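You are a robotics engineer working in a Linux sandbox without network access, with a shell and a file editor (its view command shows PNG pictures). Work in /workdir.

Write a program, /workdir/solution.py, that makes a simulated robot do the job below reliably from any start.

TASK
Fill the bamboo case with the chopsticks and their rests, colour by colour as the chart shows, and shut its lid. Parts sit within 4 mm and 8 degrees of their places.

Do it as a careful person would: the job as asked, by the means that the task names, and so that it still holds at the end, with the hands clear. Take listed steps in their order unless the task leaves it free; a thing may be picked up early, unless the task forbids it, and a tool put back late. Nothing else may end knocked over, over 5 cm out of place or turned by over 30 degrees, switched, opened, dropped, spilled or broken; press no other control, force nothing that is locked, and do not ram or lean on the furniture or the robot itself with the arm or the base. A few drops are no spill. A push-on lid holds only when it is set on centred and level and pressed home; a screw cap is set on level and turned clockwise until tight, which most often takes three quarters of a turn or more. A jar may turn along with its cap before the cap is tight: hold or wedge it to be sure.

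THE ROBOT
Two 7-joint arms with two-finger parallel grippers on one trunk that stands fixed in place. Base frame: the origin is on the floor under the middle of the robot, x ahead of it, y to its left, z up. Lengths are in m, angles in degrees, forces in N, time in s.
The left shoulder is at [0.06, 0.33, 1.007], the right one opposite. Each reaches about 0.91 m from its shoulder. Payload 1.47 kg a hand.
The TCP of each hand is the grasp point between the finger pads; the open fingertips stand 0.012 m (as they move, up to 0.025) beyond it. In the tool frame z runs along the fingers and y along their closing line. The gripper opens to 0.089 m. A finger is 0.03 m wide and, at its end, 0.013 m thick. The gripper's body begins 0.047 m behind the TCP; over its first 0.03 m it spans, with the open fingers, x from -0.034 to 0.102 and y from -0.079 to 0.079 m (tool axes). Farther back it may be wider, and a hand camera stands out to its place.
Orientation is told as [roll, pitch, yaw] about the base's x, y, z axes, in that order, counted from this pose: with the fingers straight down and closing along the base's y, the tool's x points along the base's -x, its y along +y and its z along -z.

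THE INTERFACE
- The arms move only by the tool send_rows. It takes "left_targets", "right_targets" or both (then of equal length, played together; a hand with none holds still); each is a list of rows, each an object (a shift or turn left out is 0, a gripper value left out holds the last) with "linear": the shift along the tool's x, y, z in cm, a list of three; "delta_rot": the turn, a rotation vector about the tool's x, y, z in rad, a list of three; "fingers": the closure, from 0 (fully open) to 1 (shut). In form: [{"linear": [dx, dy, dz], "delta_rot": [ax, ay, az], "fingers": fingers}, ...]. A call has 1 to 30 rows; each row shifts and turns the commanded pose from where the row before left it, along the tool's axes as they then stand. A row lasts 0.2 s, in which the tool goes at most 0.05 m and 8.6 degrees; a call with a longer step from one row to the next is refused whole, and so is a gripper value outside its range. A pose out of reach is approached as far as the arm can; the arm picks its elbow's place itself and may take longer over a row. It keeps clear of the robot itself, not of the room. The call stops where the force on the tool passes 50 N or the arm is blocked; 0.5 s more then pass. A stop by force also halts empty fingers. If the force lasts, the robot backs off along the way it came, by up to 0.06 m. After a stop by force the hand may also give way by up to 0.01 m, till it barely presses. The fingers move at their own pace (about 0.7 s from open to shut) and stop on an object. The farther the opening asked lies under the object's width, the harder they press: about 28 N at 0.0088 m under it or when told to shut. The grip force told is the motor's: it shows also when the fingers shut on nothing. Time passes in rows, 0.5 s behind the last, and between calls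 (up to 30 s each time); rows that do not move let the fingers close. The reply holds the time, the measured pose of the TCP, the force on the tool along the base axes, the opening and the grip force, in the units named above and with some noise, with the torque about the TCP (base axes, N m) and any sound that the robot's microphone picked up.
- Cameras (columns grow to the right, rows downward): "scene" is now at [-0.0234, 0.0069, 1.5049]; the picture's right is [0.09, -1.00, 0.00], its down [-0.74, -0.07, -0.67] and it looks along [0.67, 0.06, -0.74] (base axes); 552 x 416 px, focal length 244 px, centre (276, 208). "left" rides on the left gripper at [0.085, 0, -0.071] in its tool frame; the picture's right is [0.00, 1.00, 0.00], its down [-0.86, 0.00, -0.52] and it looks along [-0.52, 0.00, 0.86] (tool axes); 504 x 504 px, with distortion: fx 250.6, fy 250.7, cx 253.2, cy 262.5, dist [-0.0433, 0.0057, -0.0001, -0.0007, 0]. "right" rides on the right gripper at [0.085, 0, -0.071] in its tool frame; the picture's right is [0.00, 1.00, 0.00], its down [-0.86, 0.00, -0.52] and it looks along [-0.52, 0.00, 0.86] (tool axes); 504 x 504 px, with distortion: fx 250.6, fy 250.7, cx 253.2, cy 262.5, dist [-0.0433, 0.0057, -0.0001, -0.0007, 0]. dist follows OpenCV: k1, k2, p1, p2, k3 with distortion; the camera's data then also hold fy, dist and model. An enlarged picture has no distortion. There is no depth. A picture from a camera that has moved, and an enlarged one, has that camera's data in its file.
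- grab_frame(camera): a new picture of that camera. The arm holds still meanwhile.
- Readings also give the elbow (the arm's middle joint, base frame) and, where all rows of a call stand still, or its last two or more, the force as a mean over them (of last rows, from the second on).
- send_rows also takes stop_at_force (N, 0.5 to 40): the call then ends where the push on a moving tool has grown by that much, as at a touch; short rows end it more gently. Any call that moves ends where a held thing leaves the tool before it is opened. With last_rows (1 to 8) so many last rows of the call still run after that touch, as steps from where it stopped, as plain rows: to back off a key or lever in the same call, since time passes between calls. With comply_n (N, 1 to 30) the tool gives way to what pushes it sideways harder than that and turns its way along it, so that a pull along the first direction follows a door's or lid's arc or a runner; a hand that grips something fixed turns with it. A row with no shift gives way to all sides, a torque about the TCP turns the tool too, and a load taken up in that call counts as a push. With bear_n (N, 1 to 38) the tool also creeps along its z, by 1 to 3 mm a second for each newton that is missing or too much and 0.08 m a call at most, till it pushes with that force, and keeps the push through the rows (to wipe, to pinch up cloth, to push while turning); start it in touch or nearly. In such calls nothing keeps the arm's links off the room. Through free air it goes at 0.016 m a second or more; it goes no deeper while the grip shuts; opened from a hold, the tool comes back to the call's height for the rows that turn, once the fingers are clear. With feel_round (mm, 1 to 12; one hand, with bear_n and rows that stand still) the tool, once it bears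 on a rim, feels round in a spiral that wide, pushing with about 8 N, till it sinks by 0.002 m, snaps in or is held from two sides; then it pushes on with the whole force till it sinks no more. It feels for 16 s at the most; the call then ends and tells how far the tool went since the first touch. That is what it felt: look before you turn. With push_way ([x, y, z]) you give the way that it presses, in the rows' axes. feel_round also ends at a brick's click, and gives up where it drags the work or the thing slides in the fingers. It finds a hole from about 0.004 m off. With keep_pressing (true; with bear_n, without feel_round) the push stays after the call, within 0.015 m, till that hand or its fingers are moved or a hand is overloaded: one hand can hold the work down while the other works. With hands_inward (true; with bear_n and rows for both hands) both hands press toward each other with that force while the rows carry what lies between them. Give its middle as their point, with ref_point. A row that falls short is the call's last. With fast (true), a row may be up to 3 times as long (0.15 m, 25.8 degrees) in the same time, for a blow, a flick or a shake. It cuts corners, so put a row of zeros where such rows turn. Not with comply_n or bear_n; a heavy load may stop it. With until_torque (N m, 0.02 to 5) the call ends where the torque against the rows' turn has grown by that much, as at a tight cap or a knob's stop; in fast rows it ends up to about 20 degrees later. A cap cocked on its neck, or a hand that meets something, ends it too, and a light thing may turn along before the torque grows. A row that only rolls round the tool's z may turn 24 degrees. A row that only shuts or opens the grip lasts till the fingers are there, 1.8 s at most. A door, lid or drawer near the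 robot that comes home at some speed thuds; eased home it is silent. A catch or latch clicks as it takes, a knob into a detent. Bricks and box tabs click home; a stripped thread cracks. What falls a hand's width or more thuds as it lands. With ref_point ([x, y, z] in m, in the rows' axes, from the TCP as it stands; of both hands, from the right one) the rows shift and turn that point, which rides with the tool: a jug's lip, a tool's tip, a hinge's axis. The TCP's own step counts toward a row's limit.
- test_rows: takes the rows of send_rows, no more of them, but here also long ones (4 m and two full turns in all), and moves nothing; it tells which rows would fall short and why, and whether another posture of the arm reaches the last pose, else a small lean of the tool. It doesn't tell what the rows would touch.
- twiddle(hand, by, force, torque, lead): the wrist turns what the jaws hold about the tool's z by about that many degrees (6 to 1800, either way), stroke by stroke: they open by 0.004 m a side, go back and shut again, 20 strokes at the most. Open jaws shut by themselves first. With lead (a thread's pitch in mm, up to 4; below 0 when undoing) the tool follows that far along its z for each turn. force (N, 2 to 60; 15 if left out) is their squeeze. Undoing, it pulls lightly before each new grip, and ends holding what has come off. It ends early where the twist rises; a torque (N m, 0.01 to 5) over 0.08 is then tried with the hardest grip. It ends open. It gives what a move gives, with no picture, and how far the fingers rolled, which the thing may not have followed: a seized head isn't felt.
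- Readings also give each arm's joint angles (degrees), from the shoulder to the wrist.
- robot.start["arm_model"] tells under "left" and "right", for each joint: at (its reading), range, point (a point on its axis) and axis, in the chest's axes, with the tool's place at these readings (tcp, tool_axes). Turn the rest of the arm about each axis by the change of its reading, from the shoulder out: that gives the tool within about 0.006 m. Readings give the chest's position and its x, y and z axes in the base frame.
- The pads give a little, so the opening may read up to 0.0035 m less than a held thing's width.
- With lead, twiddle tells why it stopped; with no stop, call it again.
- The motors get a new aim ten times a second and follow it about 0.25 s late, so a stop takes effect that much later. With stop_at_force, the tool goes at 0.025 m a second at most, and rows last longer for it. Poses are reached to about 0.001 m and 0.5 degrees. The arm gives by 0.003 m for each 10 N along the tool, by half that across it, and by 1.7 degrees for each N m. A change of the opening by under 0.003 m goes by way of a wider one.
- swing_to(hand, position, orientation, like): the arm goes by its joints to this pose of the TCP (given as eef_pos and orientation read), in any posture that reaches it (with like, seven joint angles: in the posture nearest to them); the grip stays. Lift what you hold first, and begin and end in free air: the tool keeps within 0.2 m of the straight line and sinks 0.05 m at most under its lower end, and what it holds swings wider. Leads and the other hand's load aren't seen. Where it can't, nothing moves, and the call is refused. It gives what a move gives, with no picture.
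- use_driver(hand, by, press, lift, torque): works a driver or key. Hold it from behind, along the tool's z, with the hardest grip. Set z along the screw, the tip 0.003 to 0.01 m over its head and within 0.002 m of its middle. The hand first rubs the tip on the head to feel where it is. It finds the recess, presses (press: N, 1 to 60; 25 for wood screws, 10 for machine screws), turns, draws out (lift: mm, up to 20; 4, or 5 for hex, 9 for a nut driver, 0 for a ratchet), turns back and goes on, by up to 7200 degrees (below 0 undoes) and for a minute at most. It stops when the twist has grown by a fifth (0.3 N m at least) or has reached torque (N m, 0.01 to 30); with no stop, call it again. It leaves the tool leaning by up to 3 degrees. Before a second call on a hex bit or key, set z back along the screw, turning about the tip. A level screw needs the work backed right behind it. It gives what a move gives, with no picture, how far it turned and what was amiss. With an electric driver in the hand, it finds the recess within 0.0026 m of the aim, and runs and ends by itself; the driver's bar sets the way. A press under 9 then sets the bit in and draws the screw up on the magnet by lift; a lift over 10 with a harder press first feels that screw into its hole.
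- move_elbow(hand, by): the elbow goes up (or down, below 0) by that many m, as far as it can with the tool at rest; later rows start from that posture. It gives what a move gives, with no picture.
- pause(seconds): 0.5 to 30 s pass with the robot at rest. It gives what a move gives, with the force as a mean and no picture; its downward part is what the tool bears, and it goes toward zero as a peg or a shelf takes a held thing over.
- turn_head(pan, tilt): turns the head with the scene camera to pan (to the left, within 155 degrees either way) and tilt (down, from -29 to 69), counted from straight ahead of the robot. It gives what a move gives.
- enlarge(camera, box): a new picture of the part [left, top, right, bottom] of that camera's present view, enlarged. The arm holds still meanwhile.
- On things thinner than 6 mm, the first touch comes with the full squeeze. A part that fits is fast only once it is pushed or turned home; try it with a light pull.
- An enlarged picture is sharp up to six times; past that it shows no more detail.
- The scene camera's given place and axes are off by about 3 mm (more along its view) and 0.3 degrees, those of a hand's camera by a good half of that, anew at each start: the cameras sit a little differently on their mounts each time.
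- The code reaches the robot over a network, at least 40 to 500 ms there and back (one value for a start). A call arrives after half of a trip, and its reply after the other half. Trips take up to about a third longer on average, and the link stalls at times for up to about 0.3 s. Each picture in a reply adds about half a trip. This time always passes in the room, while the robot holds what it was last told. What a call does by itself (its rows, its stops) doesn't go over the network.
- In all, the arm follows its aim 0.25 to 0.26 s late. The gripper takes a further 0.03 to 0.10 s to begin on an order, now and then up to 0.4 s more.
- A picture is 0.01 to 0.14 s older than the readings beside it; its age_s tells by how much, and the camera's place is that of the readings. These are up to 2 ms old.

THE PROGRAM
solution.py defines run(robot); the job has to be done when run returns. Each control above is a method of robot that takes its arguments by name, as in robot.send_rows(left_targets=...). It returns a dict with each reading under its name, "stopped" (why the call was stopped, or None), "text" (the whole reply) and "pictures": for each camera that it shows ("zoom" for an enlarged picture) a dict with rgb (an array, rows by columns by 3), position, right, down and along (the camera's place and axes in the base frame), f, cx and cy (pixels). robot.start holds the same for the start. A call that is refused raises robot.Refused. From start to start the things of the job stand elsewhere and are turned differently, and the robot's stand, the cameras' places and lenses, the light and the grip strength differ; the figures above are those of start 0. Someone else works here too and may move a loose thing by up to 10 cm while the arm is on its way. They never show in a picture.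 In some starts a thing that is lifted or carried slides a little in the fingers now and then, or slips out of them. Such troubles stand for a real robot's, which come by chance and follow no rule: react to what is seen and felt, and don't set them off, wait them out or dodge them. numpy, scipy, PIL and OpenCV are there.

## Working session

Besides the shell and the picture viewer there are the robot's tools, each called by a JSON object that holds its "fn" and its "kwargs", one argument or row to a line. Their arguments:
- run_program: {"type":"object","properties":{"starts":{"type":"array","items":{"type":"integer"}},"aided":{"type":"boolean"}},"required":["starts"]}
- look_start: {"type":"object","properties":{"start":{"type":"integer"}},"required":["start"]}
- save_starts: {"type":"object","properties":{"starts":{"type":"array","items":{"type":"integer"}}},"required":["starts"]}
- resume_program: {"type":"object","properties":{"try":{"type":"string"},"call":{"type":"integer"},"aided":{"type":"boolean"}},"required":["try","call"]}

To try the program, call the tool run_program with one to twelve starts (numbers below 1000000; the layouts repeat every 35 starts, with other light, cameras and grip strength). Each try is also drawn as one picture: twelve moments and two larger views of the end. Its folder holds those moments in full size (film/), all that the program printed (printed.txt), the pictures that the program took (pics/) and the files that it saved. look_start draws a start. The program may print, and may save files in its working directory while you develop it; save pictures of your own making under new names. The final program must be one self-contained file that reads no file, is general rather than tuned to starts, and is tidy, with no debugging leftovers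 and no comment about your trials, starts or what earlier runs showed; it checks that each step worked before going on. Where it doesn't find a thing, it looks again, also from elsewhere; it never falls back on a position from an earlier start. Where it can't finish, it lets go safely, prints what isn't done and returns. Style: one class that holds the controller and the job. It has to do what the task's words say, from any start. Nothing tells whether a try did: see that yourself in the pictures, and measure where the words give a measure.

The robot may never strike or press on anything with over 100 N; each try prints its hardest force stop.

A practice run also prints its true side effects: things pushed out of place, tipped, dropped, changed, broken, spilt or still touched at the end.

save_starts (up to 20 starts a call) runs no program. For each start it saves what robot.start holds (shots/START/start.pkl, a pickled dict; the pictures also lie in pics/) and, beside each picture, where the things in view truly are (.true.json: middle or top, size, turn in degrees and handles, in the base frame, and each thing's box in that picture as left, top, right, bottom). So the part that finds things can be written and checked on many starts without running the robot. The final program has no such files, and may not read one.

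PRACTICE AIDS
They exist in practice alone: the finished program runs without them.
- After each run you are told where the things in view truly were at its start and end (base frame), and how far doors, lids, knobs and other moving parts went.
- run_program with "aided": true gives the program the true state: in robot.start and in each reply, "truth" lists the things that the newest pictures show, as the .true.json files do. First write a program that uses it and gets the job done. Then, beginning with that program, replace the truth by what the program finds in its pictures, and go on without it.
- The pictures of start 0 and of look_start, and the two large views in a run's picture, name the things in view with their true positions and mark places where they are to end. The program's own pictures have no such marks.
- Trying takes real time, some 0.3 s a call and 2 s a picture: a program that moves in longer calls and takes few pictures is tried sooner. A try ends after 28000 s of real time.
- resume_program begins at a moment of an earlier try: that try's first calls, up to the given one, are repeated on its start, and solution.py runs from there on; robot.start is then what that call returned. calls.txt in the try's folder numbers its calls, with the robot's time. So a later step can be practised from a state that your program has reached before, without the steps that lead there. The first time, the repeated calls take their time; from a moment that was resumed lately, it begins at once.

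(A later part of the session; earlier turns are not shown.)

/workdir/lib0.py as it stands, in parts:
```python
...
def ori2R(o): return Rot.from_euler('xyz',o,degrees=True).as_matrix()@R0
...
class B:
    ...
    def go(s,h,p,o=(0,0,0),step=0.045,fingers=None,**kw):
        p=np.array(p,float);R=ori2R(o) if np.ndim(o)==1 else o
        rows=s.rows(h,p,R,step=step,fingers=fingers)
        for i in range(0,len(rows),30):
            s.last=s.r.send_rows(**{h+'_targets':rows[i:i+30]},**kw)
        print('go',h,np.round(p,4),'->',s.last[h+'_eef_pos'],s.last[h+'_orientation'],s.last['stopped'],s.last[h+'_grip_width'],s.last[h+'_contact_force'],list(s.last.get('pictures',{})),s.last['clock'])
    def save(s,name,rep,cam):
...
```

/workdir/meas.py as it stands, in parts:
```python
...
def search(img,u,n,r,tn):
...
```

View /workdir/m.png

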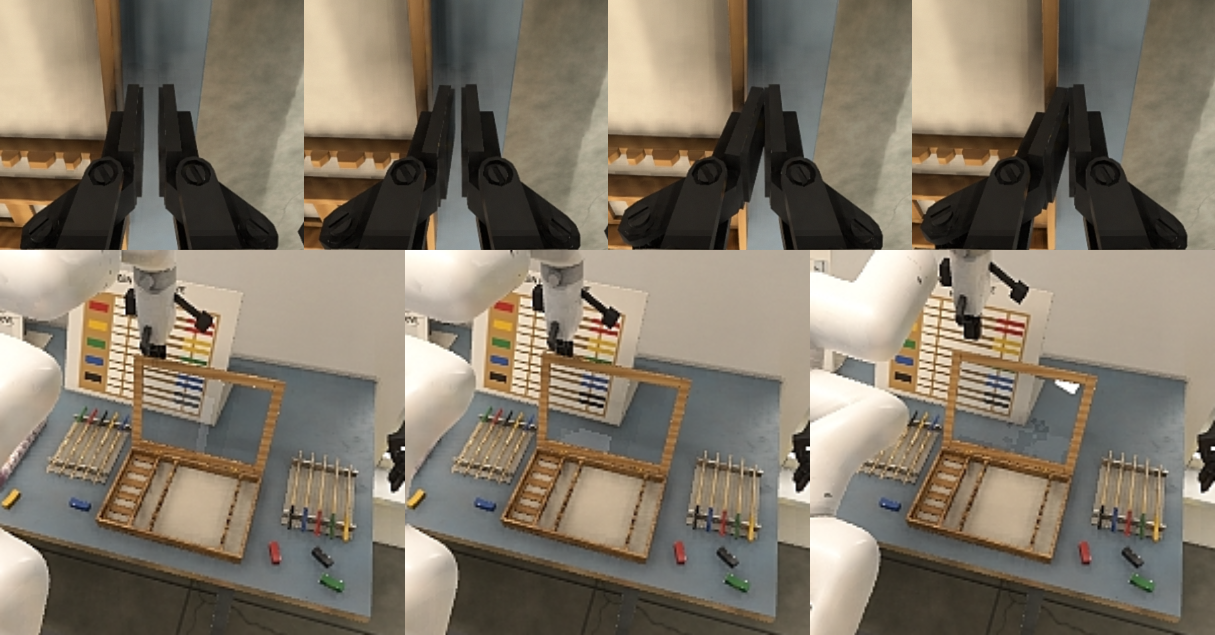

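```bash
cd /workdir; cat lib0.py > solution.py; cat >> solution.py <<'E'
def tilt(v): return Rot.from_rotvec(np.radians(v)).as_matrix()
def run(robot):
    b=B(robot); out=open('log.txt','w'); data=[]
    def span(h,p,R):
        S=np.array([0.06,0.33 if h=='left' else -0.33,1.007]); z=R[:,2]; d=p-0.2468*z-S; a=d@z; r=np.linalg.norm(d-a*z)
        return np.hypot(a,r-0.076)
    b.go('right',[0.30,-0.52,1.05],[0,0,-60])
    for h,sg in (('left',1),('right',-1)):
        b.go(h,[0.45,0.30*sg,1.0],[0,0,90*sg]); b.go(h,[0.45,0.30*sg,1.0],[0,0,150*sg])
        S=np.array([0.06,0.33*sg,0])
        for az in (20,-10,-35,-50):
            for t,td in ((0,0),(30,0),(30,90),(45,-60)):
                a=np.radians(az*sg); e=np.array([np.cos(a),np.sin(a),0]); c=a+np.radians(td*sg)
                R=tilt(t*np.array([np.sin(c),-np.cos(c),0]))@ori2R([0,0,150*sg+az*sg])
                p=S+0.6*e+[0,0,0.78]
                rows=b.rows(h,p,R,n=1)+[{'linear':list(map(float,R.T@e))}]*29
                txt=robot.test_rows(**{h+'_targets':rows})['text']
                import re
                m=re.search(r'rows? (\d+)',txt)
                k=int(m.group(1)) if m else 31
                print(h,az,t,td,'last ok span %.4f'%span(h,p+e*0.01*(k-2),R),re.sub(r'\s+',' ',txt)[:150],file=out)
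        for p,y,tv in [((0.6,0.33,0.98),180,(0,0,0)),((0.68,0.1,0.98),90,(0,-25,0)),((0.45,-0.05,0.98),90,(0,0,0)),((0.45,-0.2,0.98),90,(-25,0,0)),((0.45,0.1,0.98),200,(0,0,0)),((0.42,0.55,0.9),200,(0,0,0)),((0.62,0.50,0.9),180,(-35,0,0)),((0.55,0.35,1.0),180,(0,-60,0)),((0.62,0.25,1.0),180,(-50,-40,0))]:
            p=np.array(p)*[1,sg,1]; R=tilt(np.array(tv)*[sg,1,sg])@ori2R([0,0,y*sg])
            b.go(h,p,R); l=b.last
            print(h,p,y,tv,'span %.3f'%span(h,p,R),l[h+'_eef_pos'],l[h+'_joint angles'],l[h+'_elbow'],l['stopped'],file=out)
            data.append((h,l[h+'_eef_pos'],l[h+'_orientation'],l[h+'_joint angles'],l[h+'_elbow']))
        b.go(h,[0.30,0.52*sg,1.05],[0,0,120*sg])
    pickle.dump(data,open('arm.pkl','wb'))
E
sed -i "s/^        print('go'/        0 and print('go'/" solution.py
```

```text
(no output)
```

{"fn": "run_program", "kwargs": {
  "starts": [6],
  "aided": true
}}

```text
start 6: the program ran to its end; ended at 76 s after 57 calls; force stops 0; side effects: none; picture: runs/010_start6/film.png
truly, at the start (base frame, m): bamboo case middle [0.707, 0.041, 0.753], turned -91.0 degrees; red chopstick rest middle [0.556, -0.147, 0.748], turned -179.0 degrees; red chopstick middle [0.75, 0.333, 0.758], turned 0.0 degrees; red chopstick middle [0.75, -0.235, 0.758], turned 180.0 degrees; yellow chopstick rest middle [0.543, 0.381, 0.748], turned 124.0 degrees; yellow chopstick middle [0.75, 0.277, 0.758], turned 0.0 degrees; yellow chopstick middle [0.75, -0.291, 0.758], turned 180.0 degrees; green chopstick rest middle [0.544, -0.282, 0.748], turned 29.0 degrees; green chopstick middle [0.75, 0.361, 0.758], turned 0.0 degrees; green chopstick middle [0.75, -0.263, 0.758], turned 180.0 degrees; blue chopstick rest middle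 [0.528, 0.188, 0.748], turned -95.0 degrees; blue chopstick middle [0.75, 0.249, 0.758], turned 0.0 degrees; blue chopstick middle [0.75, -0.207, 0.758], turned 180.0 degrees; black chopstick rest middle [0.582, -0.215, 0.748], turned -16.0 degrees; black chopstick middle [0.75, 0.305, 0.758], turned 0.0 degrees; black chopstick middle [0.75, -0.179, 0.758], turned 180.0 degrees
truly, at the end (base frame, m): bamboo case middle [0.707, 0.041, 0.753], turned -91.0 degrees; red chopstick rest middle [0.556, -0.147, 0.748], turned -179.0 degrees; red chopstick middle [0.75, 0.333, 0.758], turned 0.0 degrees; red chopstick middle [0.75, -0.235, 0.758], turned 180.0 degrees; yellow chopstick rest middle [0.543, 0.381, 0.748], turned 124.0 degrees; yellow chopstick middle [0.75, 0.277, 0.758], turned 0.0 degrees; yellow chopstick middle [0.75, -0.291, 0.758], turned 180.0 degrees; green chopstick rest middle [0.544, -0.282, 0.748], turned 29.0 degrees; green chopstick middle [0.75, 0.361, 0.758], turned 0.0 degrees; green chopstick middle [0.75, -0.263, 0.758], turned 180.0 degrees; blue chopstick rest middle [0.528, 0.188, 0.748], turned -95.0 degrees; blue chopstick middle [0.75, 0.249, 0.758], turned 0.0 degrees; blue chopstick middle [0.75, -0.207, 0.758], turned 180.0 degrees; black chopstick rest middle [0.582, -0.215, 0.748], turned -16.0 degrees; black chopstick middle [0.75, 0.305, 0.758], turned 0.0 degrees; black chopstick middle [0.75, -0.179, 0.758], turned 180.0 degrees
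```

```bash
cd /workdir; R=$(ls -d runs/*|tail -1); grep ^left $R/log.txt | sed 's/left hand would fall short//' | cut -c1-190;  grep ^right $R/log.txt | cut -c1-45 | head -16 | awk '{printf "%s ", $8}'; grep ^right $R/log.txt | tail -9
```

```text
left 20 0 0 last ok span 0.6443 : row 14, 15, 16, 17, 18, 19, 20, 21, 22, 23, 24, 25, 26, 27, 28, 29, 30 (row 14: the arm is stretched; short by 0.007 m and
left 20 30 0 last ok span 0.6428 : row 25, 26, 27, 28, 29, 30 (row 25: the arm is stretched; short by 0.005 m and 0.0 degrees; no clear posture reaches the l
left 20 30 90 last ok span 0.6450 : row 13, 14, 15, 16, 17, 18, 19, 20, 21, 22, 23, 24, 25, 26, 27, 28, 29, 30 (row 13: the arm is stretched; short by 0.008 m
left 20 45 -60 last ok span 0.6478 : row 21, 22, 23, 24, 25, 26, 27, 28, 29, 30 (row 21: the arm is stretched; short by 0.011 m and 0.0 degrees; no clear postu
left -10 0 0 last ok span 0.6443 : row 14, 15, 16, 17, 18, 19, 20, 21, 22, 23, 24, 25, 26, 27, 28, 29, 30 (row 14: the arm is stretched; short by 0.006 m and
left -10 30 0 last ok span 0.6428 : row 25, 26, 27, 28, 29, 30 (row 25: the arm is stretched; short by 0.004 m and 0.0 degrees; no clear posture reaches the l
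left -10 30 90 last ok span 0.6450 : row 13, 14, 15, 16, 17, 18, 19, 20, 21, 22, 23, 24, 25, 26, 27, 28, 29, 30 (row 13: the arm is stretched; short by 0.007 m
left -10 45 -60 last ok span 0.6478 : row 21, 22, 23, 24, 25, 26, 27, 28, 29, 30 (row 21: the arm is stretched; short by 0.01 m and 0.0 degrees; no clear postur
left -35 0 0 last ok span 0.6443 : row 14, 15, 16, 17, 18, 19, 20, 21, 22, 23, 24, 25, 26, 27, 28, 29, 30 (row 14: the arm is stretched; short by 0.005 m and
left -35 30 0 last ok span 0.6528 : row 26, 27, 28, 29, 30 (row 26: the arm is stretched; short by 0.012 m and 0.0 degrees; no clear posture reaches the last 
left -35 30 90 last ok span 0.6450 : row 13, 14, 15, 16, 17, 18, 19, 20, 21, 22, 23, 24, 25, 26, 27, 28, 29, 30 (row 13: the arm is stretched; short by 0.006 m
left -35 45 -60 last ok span 0.6478 : row 21, 22, 23, 24, 25, 26, 27, 28, 29, 30 (row 21: the arm is stretched; short by 0.008 m and 0.0 degrees; no clear postu
left -50 0 0 last ok span 0.6443 : row 14, 15, 16, 17, 18, 19, 20, 21, 22, 23, 24, 25, 26, 27, 28, 29, 30 (row 14: the arm is stretched; short by 0.005 m and
left -50 30 0 last ok span 0.6528 : row 26, 27, 28, 29, 30 (row 26: the arm is stretched; short by 0.012 m and 0.0 degrees; no clear posture reaches the last 
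left -50 30 90 last ok span 0.6450 : row 13, 14, 15, 16, 17, 18, 19, 20, 21, 22, 23, 24, 25, 26, 27, 28, 29, 30 (row 13: the arm is stretched; short by 0.005 m
left -50 45 -60 last ok span 0.6478 : row 21, 22, 23, 24, 25, 26, 27, 28, 29, 30 (row 21: the arm is stretched; short by 0.008 m and 0.0 degrees; no clear postu
left [0.6  0.33 0.98] 180 (0, 0, 0) span 0.513 [0.6009, 0.3302, 0.9803] [-1.0, 13.0, 1.1, 98.5, -0.2, 68.3, -0.3] [0.1751, 0.3277, 1.2811] None
left [0.68 0.1  0.98] 90 (0, -25, 0) span 0.522 [0.68, 0.0981, 0.9804] [9.6, 22.0, 15.5, 95.0, -22.9, 42.5, -53.2] [0.2118, 0.29, 1.2586] None
left [ 0.45 -0.05  0.98] 90 (0, 0, 0) span 0.518 [0.4499, -0.0495, 0.9789] [20.9, 15.2, 26.6, 97.7, -7.6, 68.7, -40.4] [0.1663, 0.263, 1.2797] None
left [ 0.45 -0.2   0.98] 90 (-25, 0, 0) span 0.534 [0.4499, -0.2005, 0.98] [23.2, 26.2, 32.0, 91.8, 3.2, 46.3, -41.7] [0.207, 0.2394, 1.2481] None
left [0.45 0.1  0.98] 200 (0, 0, 0) span 0.436 [0.4503, 0.1013, 0.9794] [14.9, -3.9, 15.0, 119.2, 1.4, 64.5, 49.7] [0.0855, 0.3082, 1.3044] None
left [0.42 0.55 0.9 ] 200 (0, 0, 0) span 0.373 [0.4216, 0.5479, 0.9002] [-9.7, -4.4, -21.1, 133.3, -2.1, 50.8, -9.8] [0.0857, 0.3517, 1.3036] None
left [0.62 0.5  0.9 ] 180 (-35, 0, 0) span 0.579 [0.6183, 0.5024, 0.9005] [-21.4, 39.8, -11.5, 74.9, 36.5, 87.6, -40.2] [0.2681, 0.4218, 1.1987] None
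left [0.55 0.35 1.  ] 180 (0, -60, 0) span 0.244 [0.5519, 0.3496, 0.9987] [-18.3, -14.2, 19.6, 136.8, 155.0, 3.7, -150.7] [0.0426, 0.307, 1.3036] None
left [0.62 0.25 1.  ] 180 (-50, -40, 0) span 0.371 [0.6202, 0.2502, 1.0016] [6.8, 2.9, -13.1, 125.9, 87.6, 50.0, -68.9] [0.1268, 0.3343, 1.2961] None
0.6443 0.6428 0.6450 0.6478 0.6443 0.6428 0.6450 0.6478 0.6443 0.6428 0.6450 0.6478 0.6443 0.6428 0.6450 0.6478 right [ 0.6  -0.33  0.98] 180 (0, 0, 0) span 0.513 [0.6016, -0.331, 0.9811] [35.1, 16.9, -40.4, 97.7, 11.7, 69.7, -8.1] [0.1795, -0.2849, 1.2783] None
right [ 0.68 -0.1   0.98] 90 (0, -25, 0) span 0.522 [0.6779, -0.0996, 0.9788] [42.3, 22.2, -22.8, 96.8, -1.5, 39.4, -66.4] [0.1866, -0.2421, 1.2591] None
right [0.45 0.05 0.98] 90 (0, 0, 0) span 0.518 [0.4514, 0.0509, 0.9791] [54.7, 14.4, -11.8, 97.1, 3.0, 68.7, -47.5] [0.1389, -0.2355, 1.2785] None
right [0.45 0.2  0.98] 90 (-25, 0, 0) span 0.534 [0.4486, 0.2009, 0.9809] [54.7, 23.1, -6.3, 91.2, 24.8, 49.2, -54.8] [0.1576, -0.2006, 1.2568] None
right [ 0.45 -0.1   0.98] 200 (0, 0, 0) span 0.436 [0.4482, -0.1002, 0.9784] [52.2, -4.1, -21.1, 119.4, -1.4, 64.5, 52.2] [0.0896, -0.3174, 1.3025] None
right [ 0.42 -0.55  0.9 ] 200 (0, 0, 0) span 0.373 [0.4226, -0.5493, 0.9016] [41.7, -12.4, -70.9, 132.4, -15.1, 52.6, 0.3] [0.0607, -0.3998, 1.2952] None
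right [ 0.62 -0.5   0.9 ] 180 (-35, 0, 0) span 0.579 [0.6212, -0.5006, 0.9006] [114.5, -55.9, -119.2, 75.9, -13.0, 80.4, -12.0] [0.2076, -0.5461, 1.1503] None
right [ 0.55 -0.35  1.  ] 180 (0, -60, 0) span 0.244 [0.5487, -0.3515, 1.0001] [16.3, -13.1, -19.5, 160.0, -0.4, -27.8, -4.6] [0.0476, -0.3485, 1.3053] None
right [ 0.62 -0.25  1.  ] 180 (-50, -40, 0) span 0.371 [0.6188, -0.2499, 0.9989] [94.6, -64.8, -90.6, 131.9, -35.2, 11.8, 12.3] [0.134, -0.5911, 1.1273] None
```

```bash
mkdir -p /workdir/src; cd /workdir
cat > src/a_head.py <<'E'
"""Packs a bamboo gift case with chopsticks and rests as its chart shows, and shuts the lid."""
from itertools import permutations, product
from types import SimpleNamespace as Record

import cv2
import numpy as np
from scipy.spatial.transform import Rotation

MM = 0.001
UP = np.array([0.0, 0.0, 1.0])
FINGERS_DOWN = np.diag([-1.0, 1.0, -1.0])
HANDS = {"left": 1, "right": -1}
COLOURS = ("red", "yellow", "green", "blue", "black")

# The arm and its gripper.
UPPER_ARM, FOREARM, FOREARM_KINK = 0.2977, 0.3512, np.radians(12.7)
WRIST_BACK, WRIST_OFFSET = 0.2468, 0.076
FULL_OPENING = 0.0888
HAND_BOXES = MM * np.array([        # x, y, z ranges in tool axes: housing, plug, camera, flange
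    [-34, 34, -54, 54, -155, -46], [-56, -30, -20, 20, -120, -78],
    [30, 110, -17, 17, -125, -62], [-42, 42, -50, 50, -230, -150]])

# The case, in its own axes: u from the pockets to the coloured ends, v toward the hinge, z up.
HALF_U, HALF_V, WALL, RIM, FLOOR = 0.153, 0.107, 0.006, 0.0268, 0.0055
DIVIDER_U, DIVIDER_TOP, RAILS_U, TEETH_TOP = -0.088, 0.0248, (-0.042, 0.108), 0.024
POCKET_U, POCKET_HALF, POCKET_TOP = -0.1168, (0.0233, 0.00925), 0.0095
ROW_PITCH, PAIR_HALF, STICK_U, STICK_Z = 0.038, 0.008, 0.0315, 0.018
HINGE_V, HINGE_Z, LID_LENGTH, LID_THICK, LID_FRAME, LID_OPEN = 0.1076, 0.0276, 0.213, 0.006, 0.02, 120.0

# The parts. A chopstick's x runs toward its coloured end, a rest's z toward its saddle.
STICK_HALF, BAND_START, BUTT_RADIUS, POINT_RADIUS = 0.1125, 0.0525, 0.0036, 0.0017
REST_HALF, SADDLE = np.array([0.022, 0.008, 0.0085]), 0.004
RACK_RAIL = 0.074


def unit(v):
    v = np.asarray(v, float)
    return v / (np.linalg.norm(v, axis=-1, keepdims=True) + 1e-12)


def turn(axis, degrees):
    """The rotation about an axis, given as a vector or as one of "x", "y", "z"."""
    axis = np.eye(3)["xyz".index(axis)] if isinstance(axis, str) else unit(axis)
    return cv2.Rodrigues(axis * np.radians(degrees))[0]


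def rotvec(R):
    return Rotation.from_matrix(R).as_rotvec()


def angle_between(A, B):
    return np.degrees(np.arccos(np.clip((np.trace(A.T @ B) - 1) / 2, -1, 1)))


def level_axes(direction):
    """Axes with x along the direction and z as nearly upward as that allows."""
    x = unit(direction)
    y = unit(np.cross(UP, x))
    return np.stack([x, y, np.cross(x, y)], 1)


def line(a, b, step):
    a, b = np.asarray(a, float), np.asarray(b, float)
    return np.linspace(a, b, int(np.linalg.norm(b - a) / step) + 2)


def stick_radius(x):
    return np.interp(x, [-STICK_HALF, BAND_START], [POINT_RADIUS, BUTT_RADIUS])


def fingertip(opening):
    """How far the fingertips stand beyond the TCP: they swing on 55 mm links."""
    return np.sqrt(0.055 ** 2 - (opening / 2 - 0.009) ** 2) - 0.0298


def box_distance(points, low, high):
    d = np.maximum(low - points, points - high)
    return np.linalg.norm(np.maximum(d, 0), axis=-1) + np.minimum(d.max(-1), 0)


def segment_distance(points, a, b):
    t = np.clip((points - a) @ (b - a) / ((b - a) @ (b - a) + 1e-12), 0, 1)
    return np.linalg.norm(points - a - t[..., None] * (b - a), axis=-1)

E
cat > src/b_motion.py <<'E'

class CasePacker:
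    """Controller and job. A pose is a pair (position, axes) in the base frame."""

    def __init__(self, robot):
        self.robot = robot
        self.reading = robot.start
        chest = np.array(robot.start["chest position"])
        self.shoulder = {h: chest + robot.start["arm_model"][h]["point"][0] for h in HANDS}
        self.aim = {h: self.pose(h) for h in HANDS}
        self.table = None
        self.case = None
        self.lid_angle = LID_OPEN
        self.parts = []
        self.fixtures = []

    # ------------------------------------------------------------------ moving the arms

    def pose(self, hand):
        turned = Rotation.from_euler("xyz", self.reading[hand + "_orientation"], degrees=True)
        return np.array(self.reading[hand + "_eef_pos"]), turned.as_matrix() @ FINGERS_DOWN

    def opening(self, hand):
        return self.reading[hand + "_grip_width"]

    @staticmethod
    def rows(start, path, step, degrees):
        """Rows that lead from the start through the poses of the path."""
        rows = []
        p, R = start
        for q, S in path:
            spin = rotvec(R.T @ S)
            count = int(max(np.linalg.norm(q - p) / step, np.degrees(np.linalg.norm(spin)) / degrees)) + 1
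            for _ in range(count):
                rows.append({"linear": (100 * R.T @ (q - p) / count).tolist(), "delta_rot": (spin / count).tolist()})
                R = R @ cv2.Rodrigues(spin / count)[0]
            p, R = q, S
        return rows

    def move(self, hand, path, step=0.04, opening=None, touch=None):
        """Follows the path. Tells whether the hand came to its end."""
        rows = self.rows(self.aim[hand], path, step, 8.0) + [{"linear": [0.0, 0.0, 0.0]}]
        if opening is not None:
            rows[0]["fingers"] = float(np.clip(1 - opening / FULL_OPENING, 0, 1))
        options = {"stop_at_force": touch} if touch else {}
        for first in range(0, len(rows), 30):
            self.reading = self.robot.send_rows(**{hand + "_targets": rows[first:first + 30]}, **options)
            if self.reading["stopped"]:
                break
        p, R = self.pose(hand)
        arrived = (not self.reading["stopped"] and np.linalg.norm(p - path[-1][0]) < 0.005
                   and angle_between(R, path[-1][1]) < 2.0)
        self.aim[hand] = path[-1] if arrived else (p, R)
        return arrived

    def settle(self, hand, goal, within=0.0004, tries=4):
        """Trims the aim until the hand, with the slack in its joints, really stands at the goal."""
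        for _ in range(tries):
            p, R = self.pose(hand)
            miss = goal[0] - p
            if np.linalg.norm(miss * [1, 1, 0.6]) < within and angle_between(R, goal[1]) < 0.45:
                return
            aim_p, aim_R = self.aim[hand]
            self.move(hand, [(aim_p + miss, goal[1] @ R.T @ aim_R)], step=0.01)

    def glide(self, hand, shift, step=0.01, touch=None):
        p, R = self.aim[hand]
        return self.move(hand, [(p + shift, R)], step=step, touch=touch)

    def set_fingers(self, hand, opening):
        closure = float(np.clip(1 - opening / FULL_OPENING, 0, 1))
        self.reading = self.robot.send_rows(**{hand + "_targets": [{"fingers": closure}]})
        return self.opening(hand)

    def within_reach(self, hand, path):
        """Asks the robot whether it can follow the path from where the hand stands."""
        keep = np.unique(np.linspace(0, len(path) - 1, min(len(path), 30)).round().astype(int))
        rows = self.rows(self.aim[hand], [path[i] for i in keep], 10.0, 360.0)
        try:
            return "fall short" not in self.robot.test_rows(**{hand + "_targets": rows})["text"]
        except self.robot.Refused:
            return False

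    # ------------------------------------------------------------------ what the arms can do

    def posture(self, hand, pose):
        """Wrist and elbow of the arm with its elbow up, and the strain (0 is easy) of that posture."""
        p, R = pose
        shoulder, z = self.shoulder[hand], R[:, 2]
        crown = p - WRIST_BACK * z
        forearm = crown - shoulder
        for i in range(3):
            inward = -unit(forearm - (forearm @ z) * z)
            wrist = crown + WRIST_OFFSET * inward
            span = np.linalg.norm(wrist - shoulder)
            if i == 0:
                stretch = span
                if stretch > 0.638 or stretch < 0.2:
                    return None
            along = (wrist - shoulder) / span
            above = unit(UP - along[2] * along)
            x = min((span ** 2 + UPPER_ARM ** 2 - FOREARM ** 2) / (2 * span), UPPER_ARM)
            rise = np.sqrt(UPPER_ARM ** 2 - x ** 2)
            slope = np.arctan2(rise, span - x) + FOREARM_KINK
            forearm = np.cos(slope) * along - np.sin(slope) * above
        bend = np.degrees(np.arccos(np.clip(forearm @ z, -1, 1)))
        twist = np.degrees(np.arccos(np.clip(inward @ R[:, 0], -1, 1)))
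        if bend < 18 or twist < 22 or inward @ (crown - shoulder) > 0:
            return None
        strain = max(0, stretch - 0.61) / 0.03 + max(0, 50 - twist) / 25 + max(0, 30 - bend) / 12
        return Record(crown=crown, wrist=wrist, elbow=shoulder + x * along + rise * above, strain=strain)

    def heading(self, hand, pose):
        """The tool's lean (a rotation vector) and its yaw, unwrapped so that the last joint can follow."""
        p, R = pose
        axis = np.cross(-UP, R[:, 2])
        lean = unit(axis) * np.arctan2(np.linalg.norm(axis), -R[2, 2])
        x = cv2.Rodrigues(-lean)[0] @ R[:, 0]
        reach = p - WRIST_BACK * R[:, 2] - self.shoulder[hand]
        bearing = np.degrees(np.arctan2(reach[1], reach[0]))
        return lean, bearing + (np.degrees(np.arctan2(-x[1], -x[0])) - bearing) % 360

    def blend(self, hand, a, b):
        """Poses from a to b, turning the way that keeps the last joint off its ends."""
        (lean_a, yaw_a), (lean_b, yaw_b) = self.heading(hand, a), self.heading(hand, b)
        turning = abs(yaw_b - yaw_a) + np.degrees(np.linalg.norm(lean_b - lean_a))
        count = int(max(np.linalg.norm(b[0] - a[0]) / 0.03, turning / 7.5)) + 1
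        return [(a[0] + t * (b[0] - a[0]),
                 cv2.Rodrigues(lean_a + t * (lean_b - lean_a))[0] @ turn("z", yaw_a + t * (yaw_b - yaw_a)) @ FINGERS_DOWN)
                for t in np.arange(1, count + 1) / count]

    # ------------------------------------------------------------------ what stands in the way

    def from_case(self, points):
        p, R = self.case
        return p + np.asarray(points, float) @ R.T

    def to_case(self, points):
        p, R = self.case
        return (np.asarray(points, float) - p) @ R

    @staticmethod
    def lid_point(u, radius, depth, degrees):
        """A point of the lid in the case's axes; depth counts from its inner face outward."""
        c, s = np.cos(np.radians(degrees)), np.sin(np.radians(degrees))
        return np.stack(np.broadcast_arrays(u, HINGE_V - radius * c + depth * s, HINGE_Z + radius * s + depth * c), -1)

    @staticmethod
    def balls(points, radius):
        points = np.asarray(points).reshape(-1, 3)
        return np.column_stack([points, np.broadcast_to(radius, len(points))])

    def part_balls(self, part, pose=None):
        p, R = pose or part.pose
        if part.kind == "chopstick":
            x = np.linspace(-STICK_HALF + 0.002, STICK_HALF - 0.002, 56)
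            return self.balls(p + x[:, None] * R[:, 0], stick_radius(x))
        grid = np.array(list(product(np.linspace(-1, 1, 9), (-1, 0, 1), (-1, 0, 1))))
        return self.balls(p + (grid * (REST_HALF - 0.002)) @ R.T, 0.002)

    def lid_balls(self, degrees, step=0.008):
        r = LID_THICK / 2
        u, radius = np.meshgrid(line([r - HALF_U], [HALF_U - r], step), line([r], [LID_LENGTH - r], step))
        return self.balls(self.from_case(self.lid_point(u, radius, r, degrees)), r)

    def obstacles(self, without=None, lid=True):
        """Everything known on the table, as balls (x, y, z, radius)."""
        r = 0.001
        bars = [(side * (HALF_U - WALL / 2), RIM) for side in (-1, 1)]
        bars += [(DIVIDER_U, DIVIDER_TOP)] + [(u, TEETH_TOP) for u in RAILS_U]
        edges = [line((u + e, -HALF_V, top - r), (u + e, HALF_V, top - r), 0.004) for u, top in bars for e in (-0.002, 0.002)]
        edges += [line((-HALF_U, side * v, RIM - r), (HALF_U, side * v, RIM - r), 0.004)
                  for side in (-1, 1) for v in (HALF_V - r, HALF_V - WALL + r)]
        balls = [self.balls(self.from_case(np.vstack(edges)), r)] + self.fixtures
        balls += [self.part_balls(part) for part in self.parts if part is not without and part.pose]
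        return np.vstack(balls + ([self.lid_balls(self.lid_angle)] if lid else []))

    def ground(self, points):
        """The height of the table, or of the case's floor, under the points."""
        u, v, _ = self.to_case(points).T
        inside = (abs(u) < HALF_U) & (abs(v) < HALF_V)
        return self.table + np.where(inside, np.where(u < DIVIDER_U, POCKET_TOP, FLOOR), 0.0)

    @staticmethod
    def finger_distance(local, opening):
        """Distances of points, given in tool axes, from the two fingers."""
        tip = fingertip(opening)
        folded = np.column_stack([abs(local[:, :2]), local[:, 2]])
        thickness = 0.010 + np.clip(0.25 * (tip - local[:, 2]), 0, 0.0033)
        high = np.column_stack(np.broadcast_arrays(0.0155, opening / 2 + thickness, tip))
        return box_distance(folded, np.array([-1, opening / 2, -0.05]), high)

    def clearance(self, hand, pose, opening, balls, load=None):
        """The least room round the fingers, the load (a segment in tool axes) and, less a margin, the arm."""
        p, R = pose
        arm = self.posture(hand, pose)
        if arm is None:
            return -1.0
        tip = fingertip(opening)
        corners = np.array([(x, y * (opening / 2 + 0.010), tip) for x in (-0.0145, 0.0145) for y in (-1, 1)]) @ R.T + p
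        room = (corners[:, 2] - self.ground(corners)).min() + 0.001
        boxes = np.vstack([HAND_BOXES, [-0.014, 0.014, -opening / 2 - 0.039, opening / 2 + 0.039, -0.05, tip - 0.038]])
        low, high = boxes[:, ::2], boxes[:, 1::2]
        room = min(room, p[2] + np.minimum(low * R[2], high * R[2]).sum(1).min() - self.table - 0.012)
        local = (balls[:, :3] - p) @ R
        near = (local[:, 0] ** 2 + local[:, 1] ** 2 < 0.17 ** 2) & (local[:, 2] < 0.1)
        if near.any():
            points, radii = local[near], balls[near, 3]
            room = min(room, (self.finger_distance(points, opening) - radii).min())
            back = points[:, 2] < 0.02
            if back.any():
                room = min(room, (box_distance(points[back, None], low, high).min(1) - radii[back]).min() - 0.005)
            if load is not None:
                room = min(room, (segment_distance(points, load[0], load[1]) - radii).min() - load[2])
        tall = balls[balls[:, 2] > min(arm.crown[2], arm.wrist[2]) - 0.13]
        if len(tall):
            links = ((arm.crown, arm.crown - 0.02 * R[:, 2], 0.062), (arm.crown, arm.wrist, 0.062), (arm.wrist, arm.elbow, 0.07))
            room = min([room] + [(segment_distance(tall[:, :3], a, b) - tall[:, 3]).min() - r - 0.008 for a, b, r in links])
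        return min(room, min(arm.crown[2], arm.wrist[2]) - self.table - 0.1)

    def route(self, hand, start, goal, opening, balls, load=None):
        """A low and free path between two poses, or None."""
        need = min(0.012, *(self.clearance(hand, end, opening, balls, load) - 0.002 for end in (start, goal)))
        need = max(need, -0.004)

        def free(path):
            return all(self.clearance(hand, pose, opening, balls, load) >= need for pose in path)

        def leg(end, rise, pull, backward):
            p, R = end
            way = -R[:, 2] / max(-R[2, 2], 0.6) if backward else UP
            home = unit((self.shoulder[hand] - p) * [1, 1, 0])
            return p + max(0.0, self.table + rise - p[2]) * way + pull * home, R

        legs = {}
        for rise, pull in sorted(product((0.09, 0.14, 0.2, 0.27, 0.32), (0.0, 0.06, 0.13, 0.2)), key=sum):
            for choice in product(product((0, 1), (False, True)), repeat=2):
                vias = []
                for i, (end, (pulled, backward)) in enumerate(zip((start, goal), choice)):
                    key = (i, rise, pull * pulled, backward)
                    if key not in legs:
                        via = leg(end, *key[1:])
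                        legs[key] = via if free(self.blend(hand, end, via)[::-1]) else None
                    vias.append(legs[key])
                if None in vias or (pull > 0) != bool(choice[0][0] or choice[1][0]):
                    continue
                middle = self.blend(hand, *vias)
                if free(middle[len(middle) // 2::-1]) and free(middle[len(middle) // 2 + 1:]):
                    return self.blend(hand, start, vias[0]) + middle + self.blend(hand, vias[1], goal)
        return None

    def travel(self, hand, goal, opening=None, part=None):
        """Takes the hand, with the part that it holds, round the obstacles to the goal."""
        width = self.opening(hand) if opening is None else max(opening, self.opening(hand))
        path = self.route(hand, self.aim[hand], goal, width, self.obstacles(without=part),
                          self.load(part, part.in_hand) if part else None)
        return path is not None and self.move(hand, path, opening=opening)

    def park(self, hand):
        side = HANDS[hand]
        spot = np.array([0.33, self.shoulder[hand][1] + 0.23 * side, self.table + 0.31])
        goal = spot, turn("z", 180.0) @ FINGERS_DOWN
        if np.linalg.norm(self.aim[hand][0] - spot) > 0.02:
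            self.travel(hand, goal)

E
cat > src/c_plan.py <<'E'
    # ------------------------------------------------------------------ choosing grips

    @staticmethod
    def load(part, in_hand):
        """The held part as a thick segment in tool axes."""
        p, R = in_hand
        half, radius = (STICK_HALF, BUTT_RADIUS) if part.kind == "chopstick" else (0.016, 0.012)
        return p - half * R[:, 0], p + half * R[:, 0], radius

    @staticmethod
    def grips(part):
        """Ways to hold the part: the tool's pose in the part's axes, the width there, and a cost."""
        stick = part.kind == "chopstick"
        spots = (-0.045, -0.025, 0.0, 0.025, 0.045) if stick else (0.0,)
        grips = []
        for side, spot, pitch in product((0, 180), spots, (0, -10, 10, -20, 20, -30, 30)):
            R = turn("y", pitch) @ turn("z", side) @ FINGERS_DOWN
            slant = abs(np.sin(np.radians(pitch)))
            width = 2 * float(stick_radius(spot)) if stick else 2 * REST_HALF[1]
            depth = 0.0038 + 0.003 * slant if stick else 0.0015
            tips = np.array([spot + (0 if stick else -0.012 * R[0, 2]), 0, 0.014 * slant - depth])
            cost = (pitch / 18) ** 2 + (((spot - 0.01) / 0.045) ** 2 if stick else 0)
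            grips.append(Record(pose=(tips - fingertip(width) * R[:, 2], R), width=width, cost=cost))
        return sorted(grips, key=lambda grip: grip.cost)

    @staticmethod
    def hand_pose(part_pose, grip, roll=0.0):
        (p, R), (q, S) = part_pose, grip.pose
        R = R @ turn("x", roll)
        return p + R @ q, R @ S

    @staticmethod
    def backed(pose, distance, rise=0.0):
        return pose[0] - distance * pose[1][:, 2] + rise * UP, pose[1]

    def best_pick(self, hand, part, grip, balls):
        """The easiest way to take the part with this grip: a round stick may be taken at any roll."""
        best = None
        for roll in (0, -10, 10, -20, 20, -27, 27, -34, 34, -41, 41) if part.kind == "chopstick" else (0,):
            cost = (roll / 20) ** 2
            pose = self.hand_pose(part.pose, grip, roll)
            lifted = self.backed(pose, 0.0, 0.012)
            stations = [pose, lifted, self.backed(lifted, 0.04), self.backed(pose, 0.06)]
            arms = [self.posture(hand, station) for station in stations]
            if None in arms or (best and cost + arms[0].strain >= best.cost):
                continue
            for gap, price in ((0.010, 0.0), (0.006, 0.7), (0.0035, 2.5)):
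                opening = grip.width + gap
                room = self.clearance(hand, pose, opening, balls)
                if room > 0.0008:
                    room = min([room] + [self.clearance(hand, station, opening, balls) for station in stations[1:]])
                total = cost + price + arms[0].strain + max(0, 0.003 - room) / 0.001
                if room > 0.0008 and (best is None or total < best.cost):
                    best = Record(roll=roll, opening=opening, cost=total)
                if room > 0.003:
                    break
        return best

    def best_drop(self, hand, part, grip, seat, balls):
        """The gentlest way to let the part go at its seat: its roll there, and its height over the seat."""
        stick = part.kind == "chopstick"
        rolls = (0, -7, 7, -14, 14, -21, 21, -28, 28) if stick else (0, -4, 4, -8, 8, -11, 11)
        heights = (0.001, 0.0025, 0.004, 0.0055, 0.007) if stick else (0.0,)
        opening = grip.width + 0.0035
        best = None
        for flip, roll in product((0,) if stick else (0, 180), rolls):
            cost = (roll / (25 if stick else 4)) ** 2
            base = seat[0] + (0 if stick else REST_HALF[1] * abs(np.sin(np.radians(roll)))) * UP
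            pose = self.hand_pose((base, seat[1] @ turn("z", flip)), grip, roll)
            arms = [self.posture(hand, station) for station in (pose, self.backed(pose, 0, 0.03), self.backed(pose, 0.05))]
            if None in arms:
                continue
            for height in heights:
                total = cost + arms[0].strain + height / 0.002
                if best and total >= best.cost:
                    break
                room = self.clearance(hand, self.backed(pose, 0, height), opening, balls)
                total += max(0, 0.002 - room) / 0.0005
                if room > 0.0002 and (best is None or total < best.cost):
                    best = Record(pose=(base + height * UP, seat[1] @ turn("z", flip)), roll=roll, cost=total)
        return best

    def plan_transfer(self, part, seat, hands=tuple(HANDS)):
        """Plans, best first, that take the part to the seat with one hand."""
        balls = self.obstacles(without=part)
        plans = []
        for grip, hand in product(self.grips(part), hands):
            if len(plans) > 2 and grip.cost + 0.5 >= sorted(plan.cost for plan in plans)[2]:
                break
            pick = self.best_pick(hand, part, grip, balls)
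            drop = pick and self.best_drop(hand, part, grip, seat, balls)
            if drop:
                plans.append(Record(hand=hand, grip=grip, pick=pick, drop=drop, cost=grip.cost + pick.cost + drop.cost))
        return sorted(plans, key=lambda plan: plan.cost)

    def seat(self, kind, row, side=0):
        """Where a part belongs. Row 0 is at the hinge; side tells a pair's two slots apart."""
        v = (2 - row) * ROW_PITCH + side * PAIR_HALF
        place = (STICK_U, v, STICK_Z) if kind == "chopstick" else (POCKET_U, v, FLOOR + REST_HALF[2])
        return self.from_case(place), self.case[1]

E
cat > offline.py <<'E'
import sys,pickle,json,time,types,numpy as np
src=''.join(open('src/'+f).read() for f in ['a_head.py','b_motion.py','c_plan.py'])
exec(src)
class Rob: pass
def truth(s):
    T={}
    for c in ['scene','left','right']:
        for t in json.load(open(f'shots/{s}/pics/000_{c}.true.json'))['things']: T[(t['name'],tuple(t['centre']))]=t
    return list(T.values())
def make(s):
    r=Rob(); r.start=pickle.load(open(f'shots/{s}/start.pkl','rb')); j=CasePacker(r); j.table=0.74
    for t in truth(s):
        c=np.array(t['centre']); R=turn('z',t['yaw'])
        if 'case' in t['name']: j.case=(np.array([c[0],c[1],0.74]),R)
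        else:
            kind='rest' if t['name'].endswith('rest') else 'chopstick'; c[2]=0.7485 if kind=='rest' else 0.758
            j.parts.append(Record(kind=kind,colour=t['name'].split()[0],pose=(c,R)))
            if kind=='chopstick':
                for e in (-1,1): j.fixtures.append(j.balls(c+line((e*RACK_RAIL,-0.014,0.003),(e*RACK_RAIL,0.014,0.003),0.004)@R.T,0.003))
    return j
if __name__=='__main__':
  for s in map(int,sys.argv[1:]):
    j=make(s); t0=time.time(); o=[]
    for row,col in enumerate(COLOURS):
        st=sorted([p for p in j.parts if p.colour==col and p.kind=='chopstick'],key=lambda p:-p.pose[0][1])
        rs=[p for p in j.parts if p.colour==col and p.kind=='rest']
        for p,side in zip(st+rs,(1,-1,0)):
            seat=j.seat(p.kind,row,side); P=j.plan_transfer(p,seat)
            if not P: o.append(f'**{col[:3]}{side} NONE**')
            else:
                q=P[0]; pitch=np.degrees(np.arcsin(q.grip.pose[1][0,2]))
                a=j.backed(j.hand_pose(p.pose,q.grip,q.pick.roll),0.04,0.012); b=j.backed(j.hand_pose(q.drop.pose,q.grip,q.drop.roll),0,0.03)
                gp,gR=q.grip.pose
                path=j.route(q.hand,a,b,q.grip.width,j.obstacles(without=p),j.load(p,(-gR.T@gp,gR.T)))
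                h='NOPATH' if path is None else '%.0f'%(100*(max(x[0][2] for x in path)-0.74))
                o.append(f"{q.hand[0]}{q.cost:.0f}:p{pitch:.0f}/r{q.pick.roll}/{q.drop.roll}/h{(q.drop.pose[0][2]-seat[0][2])*1000:.0f}/{h}")
            p.pose=seat
    print(s,'%.0fs'%(time.time()-t0),' '.join(o),flush=True)
E
python3 offline.py 0 6 8 34 5 28 19 2
```

```text
0 18s l2:p10/r0/21/h1/14 r3:p0/r0/28/h2/14 l7:p10/r0/8/h1/9 l1:p10/r0/14/h1/14 r3:p0/r0/21/h4/14 l0:p0/r0/0/h0/9 l1:p10/r0/7/h1/14 r3:p0/r0/21/h4/14 **gre0 NONE** l1:p0/r0/0/h1/9 r3:p0/r0/21/h4/14 l0:p0/r0/0/h0/9 l1:p0/r0/0/h1/14 r8:p-10/r-10/7/h7/14 l0:p0/r0/0/h0/9
6 18s l2:p10/r0/21/h1/14 r3:p0/r0/28/h2/14 l7:p-10/r0/-8/h1/9 l1:p10/r0/14/h1/14 r3:p0/r0/21/h4/14 l1:p10/r0/0/h0/9 l1:p10/r0/7/h1/14 r3:p0/r0/21/h4/14 **gre0 NONE** l1:p10/r0/0/h1/14 r3:p0/r0/21/h4/14 l0:p0/r0/0/h0/9 l1:p0/r0/0/h1/14 r8:p-10/r0/7/h7/14 l1:p10/r0/0/h0/9
8 25s l2:p0/r-10/14/h1/NOPATH **red-1 NONE** l7:p0/r0/-8/h1/9 l4:p0/r-27/7/h1/NOPATH **yel-1 NONE** l0:p0/r0/0/h0/9 l1:p10/r-10/0/h1/27 **gre-1 NONE** r3:p-20/r0/-4/h1/9 **blu1 NONE** r7:p0/r-10/28/h7/14 **blu0 NONE** l2:p10/r-20/0/h1/27 **bla-1 NONE** l0:p0/r0/0/h0/9
34 28s l1:p0/r-10/14/h1/NOPATH l7:p0/r10/14/h5/9 l7:p0/r0/-8/h1/9 l4:p0/r-27/0/h1/NOPATH l10:p0/r20/7/h7/9 l1:p10/r0/0/h0/9 l1:p0/r0/0/h1/NOPATH **gre-1 NONE** l0:p0/r0/0/h0/9 **blu1 NONE** l6:p0/r10/14/h5/9 l1:p-20/r0/0/h0/14 l2:p0/r-20/0/h1/NOPATH l9:p0/r10/7/h7/9 l0:p0/r0/0/h0/9
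5 27s l2:p0/r-10/14/h1/NOPATH l4:p-10/r0/28/h2/9 l7:p0/r0/-8/h1/9 l4:p0/r-27/0/h1/NOPATH l5:p-10/r10/28/h2/9 l0:p0/r0/0/h0/20 l1:p0/r0/0/h1/NOPATH l4:p-10/r10/28/h2/9 l0:p0/r0/0/h0/9 **blu1 NONE** l4:p0/r0/21/h4/9 **blu0 NONE** l2:p0/r-20/0/h1/NOPATH l9:p-10/r0/7/h7/9 l0:p0/r0/0/h0/9
28 48s l2:p-10/r0/14/h1/14 r3:p0/r0/28/h2/14 l7:p10/r0/8/h1/9 l1:p0/r0/0/h1/14 r3:p0/r0/28/h2/9 l0:p0/r0/0/h0/9 l1:p0/r0/0/h1/9 r3:p0/r0/28/h2/14 l0:p0/r0/0/h0/9 l1:p0/r0/0/h1/14 r3:p0/r0/21/h4/9 l0:p0/r0/0/h0/9 l1:p0/r0/0/h1/9 r7:p0/r0/7/h7/9 l0:p0/r0/0/h0/9
19 54s l2:p10/r-10/21/h1/9 l3:p0/r-10/28/h2/27 **red0 NONE** l1:p0/r0/-7/h1/9 l3:p0/r0/28/h2/27 l0:p0/r0/0/h0/9 l1:p0/r0/-7/h1/9 l3:p0/r0/28/h2/27 l0:p0/r0/0/h0/27 l2:p0/r0/-7/h1/9 l3:p0/r-10/21/h4/NOPATH l0:p0/r0/0/h0/9 l2:p10/r-10/0/h1/9 l8:p0/r-20/7/h7/NOPATH l3:p-20/r0/0/h0/NOPATH
2 22s l1:p0/r0/14/h1/14 r3:p0/r0/28/h2/9 l7:p0/r0/8/h1/9 l1:p0/r0/7/h1/14 r3:p0/r0/28/h2/9 l0:p0/r0/0/h0/9 l1:p0/r0/0/h1/9 r3:p0/r0/28/h2/14 r3:p20/r0/-4/h1/9 l1:p0/r0/0/h1/14 r3:p0/r0/21/h4/9 l0:p0/r0/0/h0/9 l1:p0/r0/0/h1/9 r7:p0/r0/7/h7/9 l1:p10/r0/0/h0/9
```

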